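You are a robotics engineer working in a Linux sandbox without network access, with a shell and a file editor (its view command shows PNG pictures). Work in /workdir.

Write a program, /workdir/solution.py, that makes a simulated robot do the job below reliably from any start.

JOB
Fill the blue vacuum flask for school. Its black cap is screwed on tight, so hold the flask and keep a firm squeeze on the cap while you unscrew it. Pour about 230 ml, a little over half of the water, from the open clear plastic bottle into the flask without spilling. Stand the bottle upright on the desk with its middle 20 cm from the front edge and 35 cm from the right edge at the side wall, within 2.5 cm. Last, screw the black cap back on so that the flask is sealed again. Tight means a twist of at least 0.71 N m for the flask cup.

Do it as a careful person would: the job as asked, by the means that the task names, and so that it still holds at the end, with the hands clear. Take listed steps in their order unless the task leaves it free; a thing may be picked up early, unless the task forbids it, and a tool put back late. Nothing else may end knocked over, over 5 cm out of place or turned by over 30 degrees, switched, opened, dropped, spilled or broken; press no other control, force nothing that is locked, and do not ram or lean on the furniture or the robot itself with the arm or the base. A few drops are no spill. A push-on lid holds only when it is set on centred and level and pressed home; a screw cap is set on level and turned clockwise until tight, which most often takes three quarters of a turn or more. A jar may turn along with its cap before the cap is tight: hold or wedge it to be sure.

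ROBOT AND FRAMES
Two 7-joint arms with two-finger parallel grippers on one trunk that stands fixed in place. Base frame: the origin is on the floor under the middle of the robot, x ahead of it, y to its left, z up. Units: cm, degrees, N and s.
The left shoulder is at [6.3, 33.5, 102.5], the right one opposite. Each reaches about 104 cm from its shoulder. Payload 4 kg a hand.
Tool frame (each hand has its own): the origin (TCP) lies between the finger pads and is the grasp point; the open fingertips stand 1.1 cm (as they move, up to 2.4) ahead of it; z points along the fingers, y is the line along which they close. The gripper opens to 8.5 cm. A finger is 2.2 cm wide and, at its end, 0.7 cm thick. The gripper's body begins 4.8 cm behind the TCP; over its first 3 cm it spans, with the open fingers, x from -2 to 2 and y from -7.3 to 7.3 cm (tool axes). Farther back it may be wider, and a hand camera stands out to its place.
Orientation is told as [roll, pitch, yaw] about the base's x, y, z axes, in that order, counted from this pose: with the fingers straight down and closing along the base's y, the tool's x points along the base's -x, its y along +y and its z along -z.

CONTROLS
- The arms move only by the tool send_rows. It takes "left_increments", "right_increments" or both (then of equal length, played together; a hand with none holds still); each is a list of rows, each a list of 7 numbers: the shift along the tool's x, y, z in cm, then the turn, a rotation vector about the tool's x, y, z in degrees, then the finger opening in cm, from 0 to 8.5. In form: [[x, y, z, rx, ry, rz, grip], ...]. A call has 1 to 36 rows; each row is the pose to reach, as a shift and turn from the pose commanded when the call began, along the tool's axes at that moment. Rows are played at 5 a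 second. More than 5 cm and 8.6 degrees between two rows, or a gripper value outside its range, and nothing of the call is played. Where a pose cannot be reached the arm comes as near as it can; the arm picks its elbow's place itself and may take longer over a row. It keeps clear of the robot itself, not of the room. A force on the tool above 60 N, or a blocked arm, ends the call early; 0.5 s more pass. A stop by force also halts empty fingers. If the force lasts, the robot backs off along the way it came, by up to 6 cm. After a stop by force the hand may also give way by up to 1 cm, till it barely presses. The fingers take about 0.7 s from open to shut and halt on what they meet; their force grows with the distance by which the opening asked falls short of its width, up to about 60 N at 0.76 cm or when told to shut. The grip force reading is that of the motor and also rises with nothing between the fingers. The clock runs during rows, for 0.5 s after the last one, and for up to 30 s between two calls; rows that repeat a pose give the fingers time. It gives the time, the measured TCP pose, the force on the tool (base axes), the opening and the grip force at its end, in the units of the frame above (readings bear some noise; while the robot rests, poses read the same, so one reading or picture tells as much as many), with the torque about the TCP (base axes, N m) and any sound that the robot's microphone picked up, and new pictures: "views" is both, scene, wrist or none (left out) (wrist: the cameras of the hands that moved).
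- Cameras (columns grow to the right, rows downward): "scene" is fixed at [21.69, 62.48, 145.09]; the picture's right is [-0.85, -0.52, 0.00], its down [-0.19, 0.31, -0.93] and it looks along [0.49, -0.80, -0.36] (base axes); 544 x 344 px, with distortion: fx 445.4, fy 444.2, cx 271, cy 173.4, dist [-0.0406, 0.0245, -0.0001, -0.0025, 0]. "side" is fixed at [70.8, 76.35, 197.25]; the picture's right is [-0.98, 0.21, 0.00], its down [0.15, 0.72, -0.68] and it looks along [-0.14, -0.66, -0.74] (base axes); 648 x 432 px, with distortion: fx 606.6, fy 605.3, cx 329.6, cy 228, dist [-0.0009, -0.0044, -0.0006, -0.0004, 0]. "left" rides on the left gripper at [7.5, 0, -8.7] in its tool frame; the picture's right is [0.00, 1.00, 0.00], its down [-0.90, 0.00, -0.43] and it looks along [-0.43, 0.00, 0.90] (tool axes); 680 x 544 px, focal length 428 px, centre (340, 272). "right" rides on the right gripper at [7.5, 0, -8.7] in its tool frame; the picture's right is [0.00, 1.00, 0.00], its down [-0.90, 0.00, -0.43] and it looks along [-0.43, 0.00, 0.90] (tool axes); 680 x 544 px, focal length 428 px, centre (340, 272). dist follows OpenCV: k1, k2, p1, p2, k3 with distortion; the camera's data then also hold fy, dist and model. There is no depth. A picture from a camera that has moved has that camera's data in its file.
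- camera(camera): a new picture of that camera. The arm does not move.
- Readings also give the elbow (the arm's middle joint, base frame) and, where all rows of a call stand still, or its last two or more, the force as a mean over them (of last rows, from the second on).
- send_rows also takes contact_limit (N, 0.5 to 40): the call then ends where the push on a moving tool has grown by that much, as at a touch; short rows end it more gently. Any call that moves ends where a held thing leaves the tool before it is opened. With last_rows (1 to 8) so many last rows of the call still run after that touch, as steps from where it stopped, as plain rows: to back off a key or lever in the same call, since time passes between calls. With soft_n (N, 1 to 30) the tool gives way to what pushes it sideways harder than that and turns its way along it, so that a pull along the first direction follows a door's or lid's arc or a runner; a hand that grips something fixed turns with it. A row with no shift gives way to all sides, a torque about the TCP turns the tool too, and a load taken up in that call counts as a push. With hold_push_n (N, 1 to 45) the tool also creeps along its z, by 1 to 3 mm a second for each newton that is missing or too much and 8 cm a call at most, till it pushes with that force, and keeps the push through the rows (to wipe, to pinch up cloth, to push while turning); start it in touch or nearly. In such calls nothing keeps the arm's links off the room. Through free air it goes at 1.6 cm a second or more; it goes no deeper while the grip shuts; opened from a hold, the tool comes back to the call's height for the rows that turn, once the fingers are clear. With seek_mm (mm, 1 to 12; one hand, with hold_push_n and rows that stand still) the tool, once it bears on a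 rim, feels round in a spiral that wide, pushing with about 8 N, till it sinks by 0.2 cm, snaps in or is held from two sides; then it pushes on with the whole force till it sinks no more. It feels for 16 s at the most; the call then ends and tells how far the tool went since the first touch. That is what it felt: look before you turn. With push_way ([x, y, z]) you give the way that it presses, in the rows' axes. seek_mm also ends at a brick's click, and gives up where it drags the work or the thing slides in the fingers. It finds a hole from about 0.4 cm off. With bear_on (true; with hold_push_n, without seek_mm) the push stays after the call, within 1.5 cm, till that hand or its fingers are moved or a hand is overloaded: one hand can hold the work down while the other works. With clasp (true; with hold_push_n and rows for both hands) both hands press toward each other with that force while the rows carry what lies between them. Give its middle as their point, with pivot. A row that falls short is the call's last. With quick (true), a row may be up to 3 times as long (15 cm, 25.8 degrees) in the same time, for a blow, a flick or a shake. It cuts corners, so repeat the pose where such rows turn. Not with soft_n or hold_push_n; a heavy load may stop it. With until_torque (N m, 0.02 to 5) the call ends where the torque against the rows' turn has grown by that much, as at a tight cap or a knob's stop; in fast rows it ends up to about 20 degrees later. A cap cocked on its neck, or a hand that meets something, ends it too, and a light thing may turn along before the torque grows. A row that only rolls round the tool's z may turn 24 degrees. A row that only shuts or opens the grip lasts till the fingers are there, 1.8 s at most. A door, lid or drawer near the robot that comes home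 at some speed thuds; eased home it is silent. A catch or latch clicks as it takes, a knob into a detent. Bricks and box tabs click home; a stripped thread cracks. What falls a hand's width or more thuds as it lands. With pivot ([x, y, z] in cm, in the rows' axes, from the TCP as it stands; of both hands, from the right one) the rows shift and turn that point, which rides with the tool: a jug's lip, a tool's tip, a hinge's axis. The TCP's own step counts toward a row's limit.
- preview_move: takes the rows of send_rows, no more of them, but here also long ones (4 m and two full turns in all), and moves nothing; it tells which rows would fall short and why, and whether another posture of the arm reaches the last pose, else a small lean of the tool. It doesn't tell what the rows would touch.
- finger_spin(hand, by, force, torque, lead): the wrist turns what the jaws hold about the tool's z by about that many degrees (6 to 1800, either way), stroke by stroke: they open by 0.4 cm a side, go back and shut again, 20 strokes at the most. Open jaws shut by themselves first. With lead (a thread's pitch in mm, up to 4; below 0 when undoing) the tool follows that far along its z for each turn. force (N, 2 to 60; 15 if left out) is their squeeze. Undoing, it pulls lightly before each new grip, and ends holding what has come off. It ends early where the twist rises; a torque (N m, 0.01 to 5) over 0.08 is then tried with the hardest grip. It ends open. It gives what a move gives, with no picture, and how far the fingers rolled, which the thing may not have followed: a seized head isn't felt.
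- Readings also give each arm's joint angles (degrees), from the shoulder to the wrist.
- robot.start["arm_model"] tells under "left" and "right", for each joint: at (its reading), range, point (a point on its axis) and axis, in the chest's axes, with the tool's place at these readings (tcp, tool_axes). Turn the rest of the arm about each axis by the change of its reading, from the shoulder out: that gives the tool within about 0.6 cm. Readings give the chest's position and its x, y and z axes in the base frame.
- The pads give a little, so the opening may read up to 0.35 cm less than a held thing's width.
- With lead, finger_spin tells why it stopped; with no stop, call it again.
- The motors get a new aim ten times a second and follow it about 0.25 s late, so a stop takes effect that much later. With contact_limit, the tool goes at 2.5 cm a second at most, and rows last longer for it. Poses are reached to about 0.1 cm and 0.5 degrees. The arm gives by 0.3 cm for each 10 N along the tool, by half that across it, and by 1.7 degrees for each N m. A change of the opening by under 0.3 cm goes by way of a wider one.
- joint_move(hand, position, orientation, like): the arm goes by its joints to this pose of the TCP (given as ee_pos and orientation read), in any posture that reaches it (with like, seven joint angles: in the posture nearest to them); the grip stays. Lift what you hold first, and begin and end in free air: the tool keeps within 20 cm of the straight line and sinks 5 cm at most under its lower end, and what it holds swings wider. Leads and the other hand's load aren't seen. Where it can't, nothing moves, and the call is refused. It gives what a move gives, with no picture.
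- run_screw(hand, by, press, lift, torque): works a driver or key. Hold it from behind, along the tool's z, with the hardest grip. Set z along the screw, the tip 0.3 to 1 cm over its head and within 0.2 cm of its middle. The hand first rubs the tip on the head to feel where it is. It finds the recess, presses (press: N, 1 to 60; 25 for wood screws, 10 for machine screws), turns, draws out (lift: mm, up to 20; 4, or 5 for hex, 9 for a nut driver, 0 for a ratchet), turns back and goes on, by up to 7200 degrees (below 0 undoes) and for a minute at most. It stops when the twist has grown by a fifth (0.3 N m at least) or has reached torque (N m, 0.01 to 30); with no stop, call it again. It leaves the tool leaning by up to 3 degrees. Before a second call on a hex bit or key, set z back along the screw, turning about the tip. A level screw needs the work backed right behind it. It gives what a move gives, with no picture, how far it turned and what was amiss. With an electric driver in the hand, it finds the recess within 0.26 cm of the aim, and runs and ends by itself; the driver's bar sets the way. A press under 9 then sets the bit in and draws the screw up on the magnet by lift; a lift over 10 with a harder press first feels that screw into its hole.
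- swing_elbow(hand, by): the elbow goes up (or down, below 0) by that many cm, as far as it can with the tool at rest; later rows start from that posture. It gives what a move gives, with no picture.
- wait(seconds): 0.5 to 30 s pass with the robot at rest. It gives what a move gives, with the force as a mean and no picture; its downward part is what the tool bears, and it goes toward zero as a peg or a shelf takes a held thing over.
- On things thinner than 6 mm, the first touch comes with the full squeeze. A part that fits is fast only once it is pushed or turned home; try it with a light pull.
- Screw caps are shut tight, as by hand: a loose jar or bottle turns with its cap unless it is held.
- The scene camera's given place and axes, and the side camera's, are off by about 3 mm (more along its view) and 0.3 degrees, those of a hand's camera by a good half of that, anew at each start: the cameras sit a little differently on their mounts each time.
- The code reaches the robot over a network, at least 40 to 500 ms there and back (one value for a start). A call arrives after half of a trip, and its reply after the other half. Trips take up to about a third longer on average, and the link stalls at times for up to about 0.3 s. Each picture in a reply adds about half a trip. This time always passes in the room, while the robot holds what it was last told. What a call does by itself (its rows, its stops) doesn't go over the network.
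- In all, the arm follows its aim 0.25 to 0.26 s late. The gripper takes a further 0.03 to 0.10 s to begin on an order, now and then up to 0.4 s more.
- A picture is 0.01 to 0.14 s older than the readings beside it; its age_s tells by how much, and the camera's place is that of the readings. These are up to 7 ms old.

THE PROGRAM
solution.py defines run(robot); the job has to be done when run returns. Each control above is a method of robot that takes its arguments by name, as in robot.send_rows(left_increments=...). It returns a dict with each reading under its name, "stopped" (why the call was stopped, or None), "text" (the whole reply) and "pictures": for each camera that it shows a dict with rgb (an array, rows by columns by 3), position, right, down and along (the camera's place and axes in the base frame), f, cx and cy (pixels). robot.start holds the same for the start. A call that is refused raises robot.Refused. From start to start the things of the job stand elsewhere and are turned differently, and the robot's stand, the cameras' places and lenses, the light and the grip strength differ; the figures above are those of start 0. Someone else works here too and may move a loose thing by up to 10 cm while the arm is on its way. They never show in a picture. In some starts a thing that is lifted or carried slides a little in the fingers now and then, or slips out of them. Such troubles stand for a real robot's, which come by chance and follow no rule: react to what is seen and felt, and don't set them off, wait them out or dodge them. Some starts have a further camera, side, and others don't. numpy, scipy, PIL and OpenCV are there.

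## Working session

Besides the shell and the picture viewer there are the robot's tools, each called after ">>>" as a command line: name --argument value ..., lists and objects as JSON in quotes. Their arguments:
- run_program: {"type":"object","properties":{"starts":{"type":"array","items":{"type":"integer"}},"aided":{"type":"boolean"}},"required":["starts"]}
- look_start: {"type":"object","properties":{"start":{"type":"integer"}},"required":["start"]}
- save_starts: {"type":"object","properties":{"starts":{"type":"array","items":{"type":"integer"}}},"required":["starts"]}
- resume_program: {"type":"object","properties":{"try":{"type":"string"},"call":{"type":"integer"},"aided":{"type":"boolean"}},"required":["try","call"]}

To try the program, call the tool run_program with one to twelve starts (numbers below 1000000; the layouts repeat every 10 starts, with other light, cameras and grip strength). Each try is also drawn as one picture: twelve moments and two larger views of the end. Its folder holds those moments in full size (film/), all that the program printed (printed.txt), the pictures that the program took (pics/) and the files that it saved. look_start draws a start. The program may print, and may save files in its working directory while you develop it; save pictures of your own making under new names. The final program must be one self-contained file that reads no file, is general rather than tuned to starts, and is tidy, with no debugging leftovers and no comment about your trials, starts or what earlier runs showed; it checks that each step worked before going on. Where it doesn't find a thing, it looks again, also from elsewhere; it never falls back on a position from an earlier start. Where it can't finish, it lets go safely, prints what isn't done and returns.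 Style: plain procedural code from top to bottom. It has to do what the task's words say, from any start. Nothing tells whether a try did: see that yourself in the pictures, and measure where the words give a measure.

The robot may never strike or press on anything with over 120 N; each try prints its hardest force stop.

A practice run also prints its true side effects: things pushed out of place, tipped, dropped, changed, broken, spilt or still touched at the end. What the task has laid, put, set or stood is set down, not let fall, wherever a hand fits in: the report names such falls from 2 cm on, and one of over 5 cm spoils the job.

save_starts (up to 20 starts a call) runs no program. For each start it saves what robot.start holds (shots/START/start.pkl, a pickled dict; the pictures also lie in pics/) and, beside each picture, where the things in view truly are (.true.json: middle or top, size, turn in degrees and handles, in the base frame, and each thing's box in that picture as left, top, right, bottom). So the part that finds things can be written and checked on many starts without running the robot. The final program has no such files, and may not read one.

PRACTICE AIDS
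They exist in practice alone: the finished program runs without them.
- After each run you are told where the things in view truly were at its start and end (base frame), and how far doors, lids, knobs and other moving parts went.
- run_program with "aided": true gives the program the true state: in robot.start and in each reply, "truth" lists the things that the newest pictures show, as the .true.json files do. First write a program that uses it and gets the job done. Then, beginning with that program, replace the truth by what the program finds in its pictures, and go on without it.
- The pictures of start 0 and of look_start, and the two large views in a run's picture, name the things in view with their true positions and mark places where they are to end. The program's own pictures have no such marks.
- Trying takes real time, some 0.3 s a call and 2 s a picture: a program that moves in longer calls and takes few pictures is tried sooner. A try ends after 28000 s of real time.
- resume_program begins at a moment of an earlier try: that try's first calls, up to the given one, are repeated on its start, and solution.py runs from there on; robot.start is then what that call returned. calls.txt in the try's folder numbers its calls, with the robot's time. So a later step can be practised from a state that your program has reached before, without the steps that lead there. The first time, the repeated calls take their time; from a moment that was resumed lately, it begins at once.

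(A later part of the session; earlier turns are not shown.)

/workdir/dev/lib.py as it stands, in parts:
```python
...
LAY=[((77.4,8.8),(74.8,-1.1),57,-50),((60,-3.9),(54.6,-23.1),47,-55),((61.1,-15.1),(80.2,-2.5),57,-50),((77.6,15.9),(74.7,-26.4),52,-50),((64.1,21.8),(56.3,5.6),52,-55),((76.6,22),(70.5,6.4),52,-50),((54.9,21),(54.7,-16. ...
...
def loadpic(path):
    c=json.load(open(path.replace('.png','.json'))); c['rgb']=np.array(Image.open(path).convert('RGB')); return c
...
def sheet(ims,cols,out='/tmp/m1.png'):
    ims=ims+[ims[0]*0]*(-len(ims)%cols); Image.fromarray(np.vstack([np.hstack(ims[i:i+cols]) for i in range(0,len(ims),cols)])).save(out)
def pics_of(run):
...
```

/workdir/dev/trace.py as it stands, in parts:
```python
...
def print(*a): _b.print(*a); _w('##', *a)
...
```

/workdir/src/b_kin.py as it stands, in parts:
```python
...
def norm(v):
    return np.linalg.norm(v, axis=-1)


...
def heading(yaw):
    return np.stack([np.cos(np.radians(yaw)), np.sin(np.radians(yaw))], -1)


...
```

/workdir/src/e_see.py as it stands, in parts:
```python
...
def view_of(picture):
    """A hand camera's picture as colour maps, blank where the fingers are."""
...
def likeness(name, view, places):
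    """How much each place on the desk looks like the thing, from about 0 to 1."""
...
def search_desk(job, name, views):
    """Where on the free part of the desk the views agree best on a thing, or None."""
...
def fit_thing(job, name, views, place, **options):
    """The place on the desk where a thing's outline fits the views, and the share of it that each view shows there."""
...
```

```bash
cd /workdir; cat > dev/sum.sh <<'EOF'
#!/bin/bash
for r in $@; do echo ${r#runs/} $(grep -h "set_fingers<grip<move_bottle" $r/trace.txt | sed 's/.*g=//' | cut -c1-7) W: $(grep -h " pour<move_bottle<do_step . t=" $r/trace.txt | sed 's/.*F=\[[^,]*, [^,]*, -\([0-9.]*\)\].*/\1/') seat$(grep -c "feel<seat_cap" $r/trace.txt) $(grep -ho "heard: [a-z, ]*\|leant[^']*\|hardest press[^']*" $r/trace.txt | sort | uniq -c | head -3); done
EOF
chmod +x dev/sum.sh; dev/sum.sh runs/025*; S='s/bottle\[[^]]*\]y[-0-9]*t[0-9]*//; s/ q=\[[^]]*\]//; s/ like=.*//'; echo; grep -B14 -A6 "Setback" runs/025_start305/trace.txt | sed "$S" | cut -c1-210; echo; grep -B6 "Setback" runs/025_start11/trace.txt | sed "$S" | cut -c1-200; grep SURVEY runs/025_start11/trace.txt | cut -c1-200
```

```text
025_start102 6.12/24 W: 4.12 2.51 1.98 1.97 seat1
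025_start106 6.12/27 W: 4.11 2.5 2.12 2.02 1.84 1.79 seat2
025_start11 6.02/23 6.02/22 W: 4.16 2.6 2.13 1.9 1.86 seat1
025_start119 6.05/26 W: 4.09 2.28 1.89 1.93 seat2
025_start300 6.15/20 W: 4.12 2.27 2.06 2.01 1.68 1.8 seat3
025_start303 5.97/19 W: 4.07 2.4 2.01 1.83 1.76 seat1
025_start304 5.96/20 W: 4.13 2.58 2.0 2.04 seat1
025_start305 5.99/15 5.97/15 W: 4.1 2.5 2.06 1.73 1.77 seat1
025_start307 6.12/25 W: 4.24 2.46 2.12 1.98 seat3
025_start308 6.06/24 W: 4.12 2.37 2.09 1.94 1.87 seat1
025_start309 6.07/23 W: 4.14 2.55 1.95 1.98 seat1
025_start311 6.03/14 W: 4.1 2.4 2.08 1.91 1.83 seat2

[67] 357s approach<move_bottle<do_step L t=172.8 p=[61.07, 8.4, 118.01] F=[-0.3, -0.4, 1.0] T=[0.01, 0.01, 0.03] g=8.53/0
[68] 360s recheck<approach<move_bottle L PIC flask[76.4, 22.0, 90.6]y-141t0  cup[61.4, 33.1, 81.3]y-175t0
   fit bottle [70.59, 6.4, 78.0] -> [70.38, 6.61, 78.0] [0.92]
[69] 364s move<approach<move_bottle L t=175.9 p=[60.98, 8.4, 92.41] F=[0.2, -0.4, 0.0] T=[-0.01, -0.01, -0.01] g=8.53/0
[70] 366s recheck<approach<move_bottle L PIC flask[76.4, 22.0, 90.6]y-141t0  cup[61.4, 33.1, 81.3]y-175t0
   ring [70.38, 6.61, 97.9] -> [-0.38, -0.01, 0.36]
[71] 367s move<approach<move_bottle L t=176.9 p=[60.6, 8.4, 92.44] F=[-0.4, -0.3, 0.2] T=[0.02, 0.02, 0.02] g=8.53/0
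[72] 370s move<approach<move_bottle L t=179.7 p=[70.03, 6.56, 89.95] F=[-0.4, 0.4, -0.4] T=[0.01, 0.0, 0.02] g=8.53/0
[73] 373s recheck<move_bottle<do_step L PIC flask[76.4, 22.0, 90.6]y-141t0  cup[61.4, 33.1, 81.3]y-175t0
   ring [69.99, 6.6, 97.9] -> [0.21, -0.04, 0.3]
[74] 374s move<move_bottle<do_step L t=180.6 p=[70.18, 6.53, 89.93] F=[0.2, -0.6, 0.0] T=[0.01, 0.02, 0.0] g=8.53/0
[75] 376s set_fingers<grip<move_bottle L t=182.0 p=[70.18, 6.48, 89.96] F=[-0.24, -0.36, 0.28] T=[-0.04, 0.0, 0.02] g=5.99/15
[76] 379s watch_flask<move_bottle<do_step R PIC flask[76.4, 22.0, 90.6]y-141t0  cup[61.4, 33.1, 81.3]y-175t0
   fit flask [82.11, 25.74, 78.0] -> [80.26, 26.32, 78.0] [0.71]
## Setback: the flask is no longer where it was.
[77] 382s move<set_down<withdraw L t=183.5 p=[70.11, 6.51, 93.5] F=[0.5, -0.8, -4.0] T=[-0.02, 0.03, 0.02] g=5.99/16
[78] 387s lower<set_down<withdraw L t=186.0 p=[70.15, 6.59, 89.92] F=[-0.7, -0.3, -2.7] T=[0.03, 0.0, -0.03] g=5.99/15 ["stopped in row 9 (left hand): the force on the tool changed by as much as was asked; the 
[79] 389s set_fingers<set_down<withdraw L t=186.9 p=[70.15, 6.6, 89.95] F=[-0.8, 0.1, -0.3] T=[0.02, -0.02, -0.02] g=8.53/0
[80] 391s move<withdraw<clear_hands L t=188.5 p=[60.64, 8.34, 92.56] F=[-0.5, -0.5, -0.3] T=[0.02, 0.01, -0.01] g=8.53/0
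[81] 394s move<withdraw<clear_hands L t=190.7 p=[60.9, 8.6, 118.14] F=[0.3, 0.6, -0.3] T=[0.03, 0.03, -0.03] g=8.53/0
[82] 401s swing_elbow_high<rest<withdraw L t=196.3 p=[39.94, 30.03, 125.07] F=[0.6, 0.6, 0.5] T=[0.02, -0.01, 0.01] g=8.53/0

   ring [54.73, -22.99, 97.9] -> [0.04, -0.04, -0.0]
[74] 437s move<move_bottle<do_step L t=200.7 p=[54.82, -23.05, 90.04] F=[-0.2, 0.4, -0.6] T=[0.01, 0.03, 0.03] g=8.51/0
[75] 441s set_fingers<grip<move_bottle L t=202.6 p=[54.8, -23.07, 90.09] F=[-0.95, -0.48, 1.26] T=[-0.06, 0.07, -0.02] g=6.02/23
[76] 443s watch_flask<move_bottle<do_step R PIC flask[60.0, -3.8, 90.6]y-22t0  cup[68.3, 12.7, 81.3]y-26t0
   fit flask [64.21, 1.82, 78.0] -> [61.13, -2.62, 78.0] [0.76]
[77] 448s move<carry<move_bottle L t=204.8 p=[54.62, -23.02, 103.58] F=[-0.5, 0.0, 0.8] T=[0.04, 0.04, 0.0] g=5.71/0 ['stopped in row 7 (left hand): the held thing left the tool; the commanded pose is
## Setback: the left hand was stopped: stopped in row 7 (left hand): the held thing left the tool; the commanded pose is now the measured one.
   SURVEY True (0, 0) [67.11, -20.19] {'mug': [61.34, 30.83], 'flask': [60.34, -3.8], 'bottle': [54.58, -22.98]}
   SURVEY False (0, 0) [67.11, -20.19] {'mug': [60.33, 29.84], 'lid': [56.06, -31.14], 'flask': [60.31, -3.71], 'bottle': [54.6, -22.93], 'cap': [68.5, 12.92]}
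   SURVEY False (0, 0) [67.11, -20.19] {'mug': [61.34, 30.83], 'lid': [56.07, -30.64], 'flask': [60.28, -3.7], 'bottle': [54.99, -22.69], 'cap': [68.48, 12.9]}
   SURVEY False (0, 0) [67.11, -20.19] {'mug': [60.33, 29.84], 'lid': [56.57, -29.65], 'flask': [60.31, -3.72], 'bottle': [67.44, -20.11], 'cap': [68.54, 12.89]}
   SURVEY True (0, 0) [67.11, -20.19] {'mug': [61.34, 30.83], 'lid': [56.07, -29.64], 'flask': [60.4, -3.62], 'bottle': [67.41, -20.09]}
```

```bash
cd /workdir && for s in 305 311 11; do grep "PIC" runs/025_start$s/trace.txt | grep -o "^\[[0-9]*\]\|flask\[[^]]*\]y[-0-9]*t[0-9]*" | paste -s | sed 's/\t/ /g; s/\(\[[0-9]*\] \)\+flask/\n\1flask/g' | awk '{k=$2$3$4; if(k!=p) printf "%s ", $0; p=k}'; echo; done; grep "PLAN .*cap" runs/025_start305/trace.txt runs/025_start311/trace.txt | cut -c1-260
```

```text
[8] flask[76.6, 22.0, 90.6]y-154t0  [57] flask[76.4, 22.0, 90.6]y-141t0  [151] flask[76.4, 22.0, 90.7]y-141t0  [153] flask[76.4, 22.0, 90.6]y-141t0  [189] flask[76.3, 22.1, 90.6]y-140t0  
[8] flask[60.0, -3.9, 90.6]y-22t0  [59] flask[59.9, -4.4, 90.6]y-25t0  [127] flask[59.8, -4.9, 90.7]y-28t1  [133] flask[59.8, -4.9, 90.7]y-29t1  [162] flask[59.8, -4.9, 90.6]y-29t0  
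[8] flask[60.0, -3.9, 90.6]y-22t0  [57] flask[60.0, -3.8, 90.6]y-22t0  [150] flask[60.0, -3.8, 90.7]y-21t0  [156] flask[60.0, -3.8, 90.6]y-21t0  [190] flask[60.1, -3.8, 90.6]y-28t0  
runs/025_start305/trace.txt:   PLAN unscrew the cap 11s cost=25.5 hold_yaw=13.2 hold_pitch=7.6 hold_height=10.3 hold_look=34.9 cap_yaw=28.1 cap_pitch=52.1 stroke=66.4 spot_yaw=-32.2 spot=[61.5 33. ] hand=left
runs/025_start305/trace.txt:   PLAN screw the cap on 3s cost=16.6 hold_yaw=17.0 hold_pitch=5.8 hold_height=10.9 hold_look=22.9 cap_yaw=26.5 cap_pitch=58.9 stroke=55.1 spot_yaw=-7.9 spot=[61.5 33.3] hand=left
runs/025_start311/trace.txt:   PLAN unscrew the cap 7s cost=20.2 hold_yaw=-29.6 hold_pitch=10.7 hold_height=8.7 hold_look=29.4 cap_yaw=-19.4 cap_pitch=69.4 stroke=52.3 spot_yaw=-54.1 spot=[68.9 11.9] hand=left
runs/025_start311/trace.txt:   PLAN screw the cap on 5s cost=15.8 hold_yaw=-27.6 hold_pitch=4.7 hold_height=10.7 hold_look=24.4 cap_yaw=14.1 cap_pitch=64.9 stroke=99.0 spot_yaw=-33.6 spot=[69.1 11.6] hand=left
```

```bash
cd /workdir && S='s/bottle\[[^]]*\]y[-0-9]*t[0-9]*//; s/ q=\[[^]]*\]//; s/ like=.*//; s/<do_step<run//; s/<do_step//'; grep -A12 "grip<hold_flask<open" runs/025_start305/trace.txt | sed "$S" | cut -c1-150; for r in runs/025*; do echo -n "$(grep -h "grip<hold_flask" $r/trace.txt | sed 's/.*g=//' | cut -c1-7 | paste -s) ; "; done; cat > dev/t_watch.py <<'EOF'
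exec(open('/workdir/dev/lib.py').read())
ims=[]; rng=np.random.default_rng(0)
for run in sorted(glob.glob(sys.argv[1])):
    s=int(run.split('start')[1]); L=LAY[s%10]; job={'corner':np.array(L[2:4],float),'desk_axes':np.eye(2),'things':{}}
    for who,f,tr in pics_of(run):
        if not who.startswith('watch'): continue
        pic=loadpic(f); v=view_of(pic); p=search_desk(job,'flask',[v,v]); true=np.array(L[0],float)
        o=f"{s} at noted {likeness('flask',v,true[None])[0]:.2f} {fit_thing(job,'flask',[v],true,reach=1.0)[1][0]:.2f}"
        if p is not None:
            p,sh=fit_thing(job,'flask',[v],p); o+=f' found {norm(p-true):.1f}/{sh[0]:.2f}'
        o+=' | shifted '+' '.join(f"{fit_thing(job,'flask',[v],true+7*heading(a),reach=1.0)[1][0]:.2f}" for a in range(0,360,60))
        print(o)
        if s in (305,11): ims.append(pic['rgb'][::2,::2])
sheet(ims,4)
EOF
echo; python -W ignore dev/t_watch.py 'runs/025*'
```

```text
7.26/50	7.36/50 ; 7.36/56	7.36/57 ; 7.42/60	7.39/59 ; 7.37/51	7.33/51 ; 7.33/52	7.41/52 ; 7.28/53	7.29/53 ; 7.33/52	7.29/53 ; 7.43/64	7.31/64 ; 7.47/63	7.39/64 ; 7.31/51	7.45/51 ; 7.36/60	7.32/60 ; 7.33/52	7.23/53 ; 
102 at noted 0.77 0.94 found 0.2/0.94 | shifted 0.03 0.01 0.04 0.00 0.08 0.11
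106 at noted 0.93 0.74 found 0.0/0.74 | shifted 0.05 0.02 0.03 0.04 0.02 0.06
11 at noted 0.43 0.98 found 1.7/0.76 | shifted 0.00 0.57 0.05 0.00 0.15 0.00
11 at noted 1.00 1.00 found 0.6/1.00 | shifted 0.00 0.00 1.00 0.00 0.02 0.82
119 at noted 0.93 0.94 found 0.5/0.94 | shifted 0.73 0.07 0.10 0.13 0.00 0.03
300 at noted 1.00 1.00 found 0.6/1.00 | shifted 0.03 0.00 0.14 0.00 0.00 0.05
303 at noted 0.95 0.98 found 0.4/0.99 | shifted 0.00 0.82 0.00 0.00 0.74 0.00
304 at noted 0.92 0.76 found 0.4/0.77 | shifted 0.13 0.02 0.00 0.09 0.02 0.05
305 at noted 0.55 0.46 found 5.2/0.70 | shifted 0.17 0.69 0.14 0.06 0.10 0.01
305 at noted 1.00 0.92 found 0.2/0.92 | shifted 0.44 0.01 0.00 0.19 0.00 0.01
307 at noted nan nan | shifted nan nan nan nan nan nan
308 at noted 1.00 0.92 found 0.2/0.93 | shifted 0.06 0.01 0.03 0.18 0.00 0.01
309 at noted 1.00 0.92 found 0.1/0.92 | shifted 0.43 0.08 0.10 0.12 0.00 0.02
311 at noted 0.93 1.00 found 0.8/1.00 | shifted 0.01 0.00 0.19 0.00 0.01 0.83
```

View /tmp/m1.png

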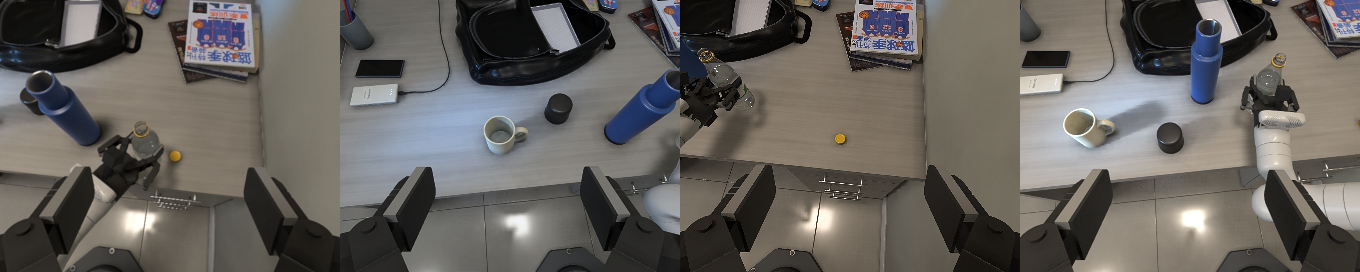

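```bash
cd /workdir && S='s/bottle\[[^]]*\]y[-0-9]*t[0-9]*//; s/ q=\[[^]]*\]//; s/ like=.*//; s/<do_step<run//; s/<do_step//'; grep -m1 -A11 "grip<hold_flask" runs/025_start305/trace.txt | sed "$S" | cut -c1-150; grep -m1 -B8 "grip<hold_flask" runs/025_start311/trace.txt | sed "$S" | cut -c1-150;  grep -A8 "PLAN screw" runs/025_start311/trace.txt | sed "$S" | cut -c1-150; grep  "grip<hold_flask" runs/025_start311/trace.txt | sed "$S" | cut -c1-150
```

```text
[24] 106s set_fingers<grip<hold_flask R t=53.7 p=[76.64, 22.05, 88.32] F=[-0.07, -0.22, 0.54] T=[0.0, 0.02, 0.05] g=7.43/64
[25] 114s open_flask L t=57.4 p=[71.25, 19.18, 117.98] F=[0.0, 0.1, -0.4] T=[0.0, 0.0, -0.01] g=8.54/0
[26] 117s move<open_flask L t=58.6 p=[71.3, 19.15, 109.65] F=[-0.5, 0.3, -0.4] T=[0.01, -0.01, -0.01] g=8.54/0
[27] 121s move<open_flask L t=60.5 p=[76.56, 22.12, 101.86] F=[0.1, 0.1, 0.2] T=[0.0, 0.01, 0.02] g=8.54/0
[28] 129s regrip<open_flask L t=64.7 p=[76.61, 22.05, 101.94] F=[-0.13, 0.08, 0.25] T=[-0.02, -0.07, -0.07] g=7.37/64
[29] 141s open_flask L t=68.7 p=[76.6, 22.02, 102.02] F=[-1.0, -1.1, 2.0] T=[0.09, 0.26, 0.02] g=7.37/65
[30] 150s regrip<open_flask L t=73.1 p=[76.57, 22.0, 102.02] F=[-0.38, -0.29, 1.1] T=[0.06, 0.08, 0.04] g=7.25/65
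[31] 158s open_flask L t=75.7 p=[76.6, 22.08, 102.1] F=[0.8, -0.1, 1.7] T=[0.17, 0.02, 0.0] g=7.21/64
[32] 167s regrip<open_flask L t=80.1 p=[76.6, 22.04, 102.05] F=[-0.79, -0.79, 1.1] T=[-0.02, 0.07, 0.04] g=7.33/65
[33] 174s open_flask L t=82.7 p=[76.62, 22.08, 102.13] F=[-0.6, 0.2, 1.1] T=[0.07, 0.0, -0.06] g=7.33/65
[34] 183s regrip<open_flask L t=87.0 p=[76.6, 22.09, 102.13] F=[-0.59, -0.89, 1.16] T=[0.0, 0.02, -0.06] g=7.33/65
[35] 191s open_flask L t=89.5 p=[76.59, 22.09, 102.21] F=[-0.8, 0.8, 1.6] T=[0.18, 0.25, -0.01] g=7.33/64
[18] 76s approach<hold_flask<open_flask R t=47.0 p=[51.72, 0.63, 118.03] F=[0.3, -0.2, -0.5] T=[0.01, -0.03, 0.02] g=8.49/0
[19] 79s recheck<approach<hold_flask R PIC flask[60.0, -3.9, 90.6]y-22t0  cup[60.0, -3.9, 101.2]y-22t0
   fit flask [60.3, -4.25, 78.0] -> [59.82, -4.38, 78.0] [0.71]
[20] 82s move<approach<hold_flask R t=49.7 p=[51.29, 0.44, 88.53] F=[-0.4, 0.4, 0.3] T=[-0.03, 0.01, 0.04] g=8.49/0
[21] 84s recheck<approach<hold_flask R PIC flask[60.0, -3.9, 90.6]y-22t0  cup[60.0, -3.9, 101.2]y-22t0
   fit flask [59.82, -4.38, 78.0] -> [59.99, -4.44, 78.0] [0.7, 0.77]
[22] 85s move<approach<hold_flask R t=50.8 p=[51.39, 0.4, 88.56] F=[-0.1, 0.0, 0.2] T=[-0.03, -0.05, -0.01] g=8.49/0
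[23] 88s move<approach<hold_flask R t=52.8 p=[59.95, -4.44, 86.69] F=[-1.1, -0.2, 0.2] T=[0.01, 0.02, 0.02] g=8.49/0
[24] 91s set_fingers<grip<hold_flask R t=54.4 p=[59.96, -4.4, 86.71] F=[0.35, 1.34, 0.45] T=[0.08, -0.01, -0.01] g=7.33/52
   PLAN screw the cap on 5s cost=15.8 hold_yaw=-27.6 hold_pitch=4.7 hold_height=10.7 hold_look=24.4 cap_yaw=14.1 cap_pitch=64.9 stroke=99.0 spot_yaw=-
[118] 1413s approach<hold_flask<seal_flask R t=313.4 p=[51.34, -0.07, 117.99] F=[-0.8, 0.2, 1.0] T=[-0.03, 0.01, 0.05] g=8.5/0
[119] 1416s recheck<approach<hold_flask R PIC flask[59.9, -4.4, 90.6]y-25t0  cup[68.9, 11.8, 81.3]y-51t0
   fit flask [60.24, -4.72, 78.0] -> [59.74, -4.88, 78.0] [0.74]
[120] 1421s move<approach<hold_flask R t=316.0 p=[50.95, -0.16, 89.49] F=[-0.9, 0.2, 0.2] T=[-0.04, -0.05, -0.01] g=8.5/0
[121] 1423s recheck<approach<hold_flask R PIC flask[59.9, -4.4, 90.6]y-25t0  cup[68.9, 11.8, 81.3]y-51t0
   fit flask [59.74, -4.88, 78.0] -> [59.9, -4.91, 78.0] [0.74, 0.77]
[122] 1424s move<approach<hold_flask R t=317.1 p=[51.15, -0.19, 89.54] F=[0.3, -0.7, -0.3] T=[0.01, 0.02, -0.05] g=8.5/0
[123] 1427s move<approach<hold_flask R t=319.1 p=[59.85, -4.91, 88.64] F=[0.5, 1.2, -0.6] T=[0.01, 0.02, -0.05] g=8.5/0
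[24] 91s set_fingers<grip<hold_flask R t=54.4 p=[59.96, -4.4, 86.71] F=[0.35, 1.34, 0.45] T=[0.08, -0.01, -0.01] g=7.33/52
[124] 1429s set_fingers<grip<hold_flask R t=320.4 p=[59.85, -4.82, 88.72] F=[0.74, 1.97, 0.84] T=[0.06, 0.02, -0.01] g=7.23/53
```

```bash
cd /workdir && cat build.sh && wc -l src/*.py && cat src/a_head.py && cat src/d_move.py
```

```text
#!/bin/bash
cd /workdir; cat src/a_head.py src/b_kin.py src/c_plan.py src/e_see.py src/d_move.py src/f_job.py > solution.py
[ "$1" = dev ] && cat dev/trace.py >> solution.py
python -m pyflakes solution.py 2>/dev/null; python -c "import ast;ast.parse(open('/workdir/solution.py').read())"; wc -l solution.py
   80 src/a_head.py
  146 src/b_kin.py
  291 src/c_plan.py
  189 src/d_move.py
  205 src/e_see.py
  374 src/f_job.py
 1285 total
"""Fills the vacuum flask from the water bottle, stands the bottle at its place and seals the flask.

Lengths are in cm, angles in degrees, forces in N, all in the robot's base frame.
A pose is [x, y, z, yaw, pitch, tilt, roll]: the fingers head towards yaw and dip by pitch with the
camera uppermost; tilt leans the hand about its level heading and roll turns it about the fingers.
"""
import cv2
import numpy as np
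from scipy.ndimage import map_coordinates
from scipy.spatial.transform import Rotation

# The job
POUR_ML = 230.0
GOAL_FROM_FRONT, GOAL_FROM_RIGHT = 20.0, 35.0
POUR_SHORTFALL = 18.0
GOAL_TOLERANCE = 1.5
SEAL_TORQUE, LEAST_SEAL_TORQUE, LEAST_SEAL_TURN = 0.95, 0.8, 200
MOST_ROUNDS = 14

# The things; heights count from the desk top, outlines are (height, radius) pairs
DESK_Z = 78.0
DESK_FREE_DEPTH, DESK_WIDTH, CLUTTER_HEIGHT, SEAM_WIDTH = 31.0, 135.0, 15.0, 0.6
FLASK_RADIUS, FLASK_RIM = 3.8, 25.3
CAP_RADIUS, CAP_HEIGHT, CAP_SEAT = 3.65, 6.6, 19.9
BOTTLE_RADIUS, BOTTLE_HEIGHT, LIP_RADIUS = 3.2, 21.3, 1.2
BULK = {'flask': [(3.9, 26.6)], 'bottle': [(3.3, 15.5), (1.9, 21.4)], 'cap': [(4.5, 7.4)],
        'mug': [(7.5, 9.6)], 'mug without handle': [(4.3, 9.6)], 'lid': [(1.8, 1.5)]}

CAP_OUTLINE = [(0.0, 3.57), (5.72, 3.44), (6.28, 3.24), (6.5, 2.72), (6.6, 2.0)]
RING_HEIGHT, RING_RADIUS = 19.9, 1.55
UPRIGHT, ON_ITS_SIDE, UPSIDE_DOWN = 0, 90, 180
# What a thing's edges look like: outline, colour, and whether it has more (1), less (-1) or either (0) of it
EDGES = {'flask': [([(1.2, 3.8), (19.2, 3.8)], 'blue', 1)],
         'neck': [([(25.15, 2.73)], 'blue', 1), ([(25.3, 2.5)], 'blue', -1)],
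         'bottle': [([(RING_HEIGHT - 0.17, 1.53), (RING_HEIGHT + 0.17, 1.53)], 'yellow', 1)],
         'cap': [(CAP_OUTLINE, 'dark', 0)],
         'mug': [([(0.5, 3.8), (9.3, 4.1)], 'cream', 1)]}
CLEAR_STEP = {'blue': 0.07, 'yellow': 0.08, 'dark': 0.14, 'cream': 0.025}
FINGER_AREA = np.array([[0, 544], [0, 415], [50, 405], [135, 322], [205, 322], [205, 410], [150, 544]])

GRIP_WIDTH = {'flask': 7.4, 'cap': 7.25, 'bottle': 6.05}
THREAD_PITCH = 0.3
ML_PER_NEWTON = 101.9
# The bottle, tilted by this much, keeps this weight, and loses so much more with each further degree
BRIM_TILT, BRIM_WEIGHT, WEIGHT_PER_DEGREE = 79.0, 4.12, 0.21
READY_TILT, MOST_TILT, RUN_ON_ML = 62.0, 100.0, 14.0

# The grasps
OPEN, SHUT = 8.5, 0.0
SQUEEZE = {'flask': SHUT, 'cap': SHUT, 'bottle': 5.7}  # the thin bottle bears only half of the full force
CAP_GRIP_HEIGHT, BOTTLE_GRIP_HEIGHT = 4.0, 12.0
STANDOFF = 10.0
TRAVEL_Z = DESK_Z + 40.0
CAP_CARRY_Z = DESK_Z + FLASK_RIM + CAP_GRIP_HEIGHT + 2.5

# The robot
SIDE = {'left': 1, 'right': -1}
OTHER = {'left': 'right', 'right': 'left'}
WALL_HAND = 'right'
SHOULDER = np.array([6.0, 33.0, 102.5])
UPPER_ARM, FOREARM, WRIST_TO_TCP = 42.1, 31.45, 30.95
MAST_XY, MAST_RADIUS = np.array([-6.0, 0.0]), 5.0
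HAND_BALLS = np.array(
    [[0, s * y, z, r] for s in (-1, 1) for y, z, r in [(4.7, 0.1, 1.2), (4.9, -1.8, 1.3), (5.1, -4.2, 2.2), (4.9, -7.2, 2.4)]]
    + [[5.6, s * 2.4, -14.3, 2.6] for s in (-1, 1)]
    + [[8.0, 0, -9.6, 2.4], [5.0, 0, -9.6, 2.2], [-3.6, 0, -10.0, 2.4], [0, 0, -8.5, 3.8], [0, 0, -12.5, 4.1],
       [0, 0, -17.0, 4.6], [0, 0, -22.0, 4.6], [0, 0, -26.5, 4.7], [0, 0, -31.0, 5.4]])
UP = np.array([0.0, 0.0, 1.0])
LEVEL_TOOL = np.array([[0.0, 0.0, 1.0], [0.0, -1.0, 0.0], [1.0, 0.0, 0.0]])
DOWNWARD_TOOL = np.diag([-1.0, 1.0, -1.0])


class Setback(Exception):
    """A step did not work; the scene has to be looked at anew."""


class Stuck(Exception):
    """The job cannot be finished."""


# ---------------------------------------------------------------- moving

def reading(job, hand, name):
    return np.array(job['reading'][f'{hand}_{name}'], float)


def joints_now(job, hand):
    return reading(job, hand, 'joint angles')[None]


def tool_now(job, hand):
    turn = Rotation.from_euler('xyz', reading(job, hand, 'orientation'), degrees=True)
    return reading(job, hand, 'ee_pos'), turn.as_matrix() @ DOWNWARD_TOOL


def angle_between(axes, others):
    return np.degrees(Rotation.from_matrix(axes.T @ others).magnitude())


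def play(job, hand, poses, grips=None, **options):
    """Plays poses as rows, with one finger opening each if given; tells why it was stopped, or None."""
    grips = [job['grip'][hand]] * len(poses) if grips is None else grips
    for first in range(0, len(poses), 32):
        part, (place, axes) = poses[first:first + 32], job['aim'][hand]
        rows = np.array([[*(pose[:3] - place) @ axes, *Rotation.from_matrix(axes.T @ tool_axes(pose)).as_rotvec(degrees=True), opening]
                         for pose, opening in zip(part, grips[first:])])
        lead_in = int(max(norm(rows[0, :3]) / 4.8, norm(rows[0, 3:6]) / 8.4)) + 1
        rows = [rows[0] * ([k / lead_in] * 6 + [1]) for k in range(1, lead_in)] + list(rows)
        try:
            job['reading'] = job['robot'].send_rows(**{f'{hand}_increments': [row.tolist() for row in rows]}, **options)
        except job['robot'].Refused as refusal:
            raise Setback(f'the {hand} arm cannot move so: {refusal}')
        job['pose'][hand], job['grip'][hand] = part[-1], rows[-1][-1]
        job['aim'][hand] = part[-1][:3], tool_axes(part[-1])
        if job['reading']['stopped']:
            take_stock(job, hand, part)
            return job['reading']['stopped']
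    return None


def take_stock(job, hand, poses):
    """After a stop, the robot counts on from where its hands are."""
    job['aim'] = {side: tool_now(job, side) for side in SIDE}
    place, axes = job['aim'][hand]
    nearest = min(poses, key=lambda pose: norm(pose[:3] - place) + angle_between(tool_axes(pose), axes) / 2)
    job['pose'][hand] = np.concatenate([place, nearest[3:]])


def path(start, keys, cm, deg):
    return [pose for before, key in zip([start, *keys], keys) for pose in between(before, key, cm, deg)]


def move(job, hand, keys, cm=3.5, deg=7.5, **options):
    """Goes through free air along the key poses and checks that the hand got there."""
    poses = path(job['pose'][hand], keys, cm, deg)
    stopped = play(job, hand, poses, **options)
    if stopped:
        raise Setback(f'the {hand} hand was stopped: {stopped}')
    place, axes = tool_now(job, hand)
    if norm(place - poses[-1][:3]) > 1.0 or angle_between(axes, tool_axes(poses[-1])) > 4:
        take_stock(job, hand, poses)
        raise Setback(f'the {hand} hand fell short of its aim')


def swing(job, hand, pose, posture):
    """Takes an empty hand to a pose and posture by its joints."""
    turn = Rotation.from_matrix(tool_axes(pose) @ DOWNWARD_TOOL).as_euler('xyz', degrees=True)
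    try:
        job['reading'] = job['robot'].joint_move(hand=hand, position=pose[:3].tolist(), orientation=turn.tolist(), like=posture.tolist())
    except job['robot'].Refused as refusal:
        raise Setback(f'the {hand} arm cannot swing there: {refusal}')
    job['pose'][hand], job['aim'][hand] = pose, (pose[:3], tool_axes(pose))
    if job['reading']['stopped']:
        job['aim'] = {side: tool_now(job, side) for side in SIDE}
        job['pose'][hand] = pose_of(*job['aim'][hand])
        raise Setback(f'the {hand} arm was stopped: {job["reading"]["stopped"]}')
    if np.abs(joints_now(job, hand) - posture).max() > 40:
        raise Setback(f'the {hand} arm took another posture than planned')


def pose_of(place, axes):
    yaw, tilt, pitch = Rotation.from_matrix(axes @ LEVEL_TOOL.T).as_euler('ZXY', degrees=True)
    return pose_at(place[:2], place[2], yaw, pitch, tilt)


def rest_pose(hand):
    return pose_at([40.0, 30.0 * SIDE[hand]], TRAVEL_Z + 7, -6.0 * SIDE[hand], 42.0)


def swing_elbow_high(job, hand, pose):
    swing(job, hand, pose, postures(hand, pose[None], np.zeros(1), False)[0])


def rest(job, hand):
    pose = rest_pose(hand)
    try:
        swing_elbow_high(job, hand, pose)
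    except Setback:
        move(job, hand, [changed(job['pose'][hand], x=pose[0], y=pose[1], z=pose[2])])
        swing_elbow_high(job, hand, pose)


def set_fingers(job, hand, opening):
    play(job, hand, [job['pose'][hand]] * 2, [opening] * 2)


def holds(job, hand, name):
    return (job['grip'][hand] == SQUEEZE[name] and reading(job, hand, 'finger_force') > 10
            and abs(reading(job, hand, 'finger_gap') - GRIP_WIDTH[name]) < 0.7)


def grip(job, hand, name):
    set_fingers(job, hand, SQUEEZE[name])
    if not holds(job, hand, name):
        raise Setback(f'the fingers did not close on the {name}')


def feel(job, hand, keys, cm):
    """Goes along the key poses, stays at the last, and gives the force on the hand there."""
    poses = path(job['pose'][hand], keys, cm, 5.0)
    stopped = play(job, hand, poses + poses[-1:] * 3)
    if stopped:
        raise Setback(f'the {hand} hand was stopped: {stopped}')
    return reading(job, hand, 'mean force')


def weigh(job, hand, seconds):
    job['reading'] = job['robot'].wait(seconds=seconds)
    return -reading(job, hand, 'mean force')[2]


def lower(job, hand, z):
    """Lowers the hand towards a height till it feels a touch; tells whether it did."""
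    start = job['pose'][hand]
    return bool(play(job, hand, between(start, changed(start, z=z), 0.5, 5.0), contact_limit=4))


def carry(job, hand, keys):
    """Carries the thing in the hand along the key poses and notes the way back."""
    for key in keys:
        job['way_back'][hand].insert(0, job['pose'][hand])
        move(job, hand, [key], cm=2.5, deg=6)


def set_down(job, hand, keys):
    """Carries the thing in the hand along the key poses, stands it on the desk at the last and lets go."""
    name, now, stand = job['load'][hand], job['pose'][hand], keys[-1]
    move(job, hand, [changed(now, z=max(now[2], keys[0][2])), *keys[:-1], shifted(stand, 3.5 * UP)], cm=2.5, deg=6)
    if not lower(job, hand, stand[2] - 2.0) or not holds(job, hand, name):
        raise Setback(f'the {name} did not come to stand on the desk')
    set_fingers(job, hand, OPEN)
    del job['load'][hand]
    near = backed(changed(stand, z=max(stand[2], job['pose'][hand][2])))
    job['exit'][hand] = [near, changed(near, z=TRAVEL_Z)]


def withdraw(job, hand):
    """Stands down what the hand still carries, lets go, backs out the way that is noted and brings the arm to rest."""
    if hand in job['load'] and holds(job, hand, job['load'][hand]):
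        try:
            set_down(job, hand, job['way_back'][hand])
        except Setback:
            if holds(job, hand, job['load'][hand]):
                lower(job, hand, DESK_Z + CAP_GRIP_HEIGHT - 2.0)
    job['load'].pop(hand, None)
    if job['grip'][hand] != OPEN:
        set_fingers(job, hand, OPEN)
    now = job['pose'][hand]
    keys = job['exit'].pop(hand, None) or [changed(now, z=max(now[2], TRAVEL_Z))]
    if norm(now[:3] - rest_pose(hand)[:3]) < 0.5:
        return
    try:
        move(job, hand, keys[:1], cm=2)
        move(job, hand, keys[1:] or keys)
    except Setback:
        if job['pose'][hand][2] < CAP_CARRY_Z:
            raise
    rest(job, hand)


def clear_hands(job):
    for hand in (job['worker'], OTHER[job['worker']]):
        withdraw(job, hand)


def look(job, hand):
    return view_of(job['robot'].camera(camera=hand)['pictures'][hand])
```

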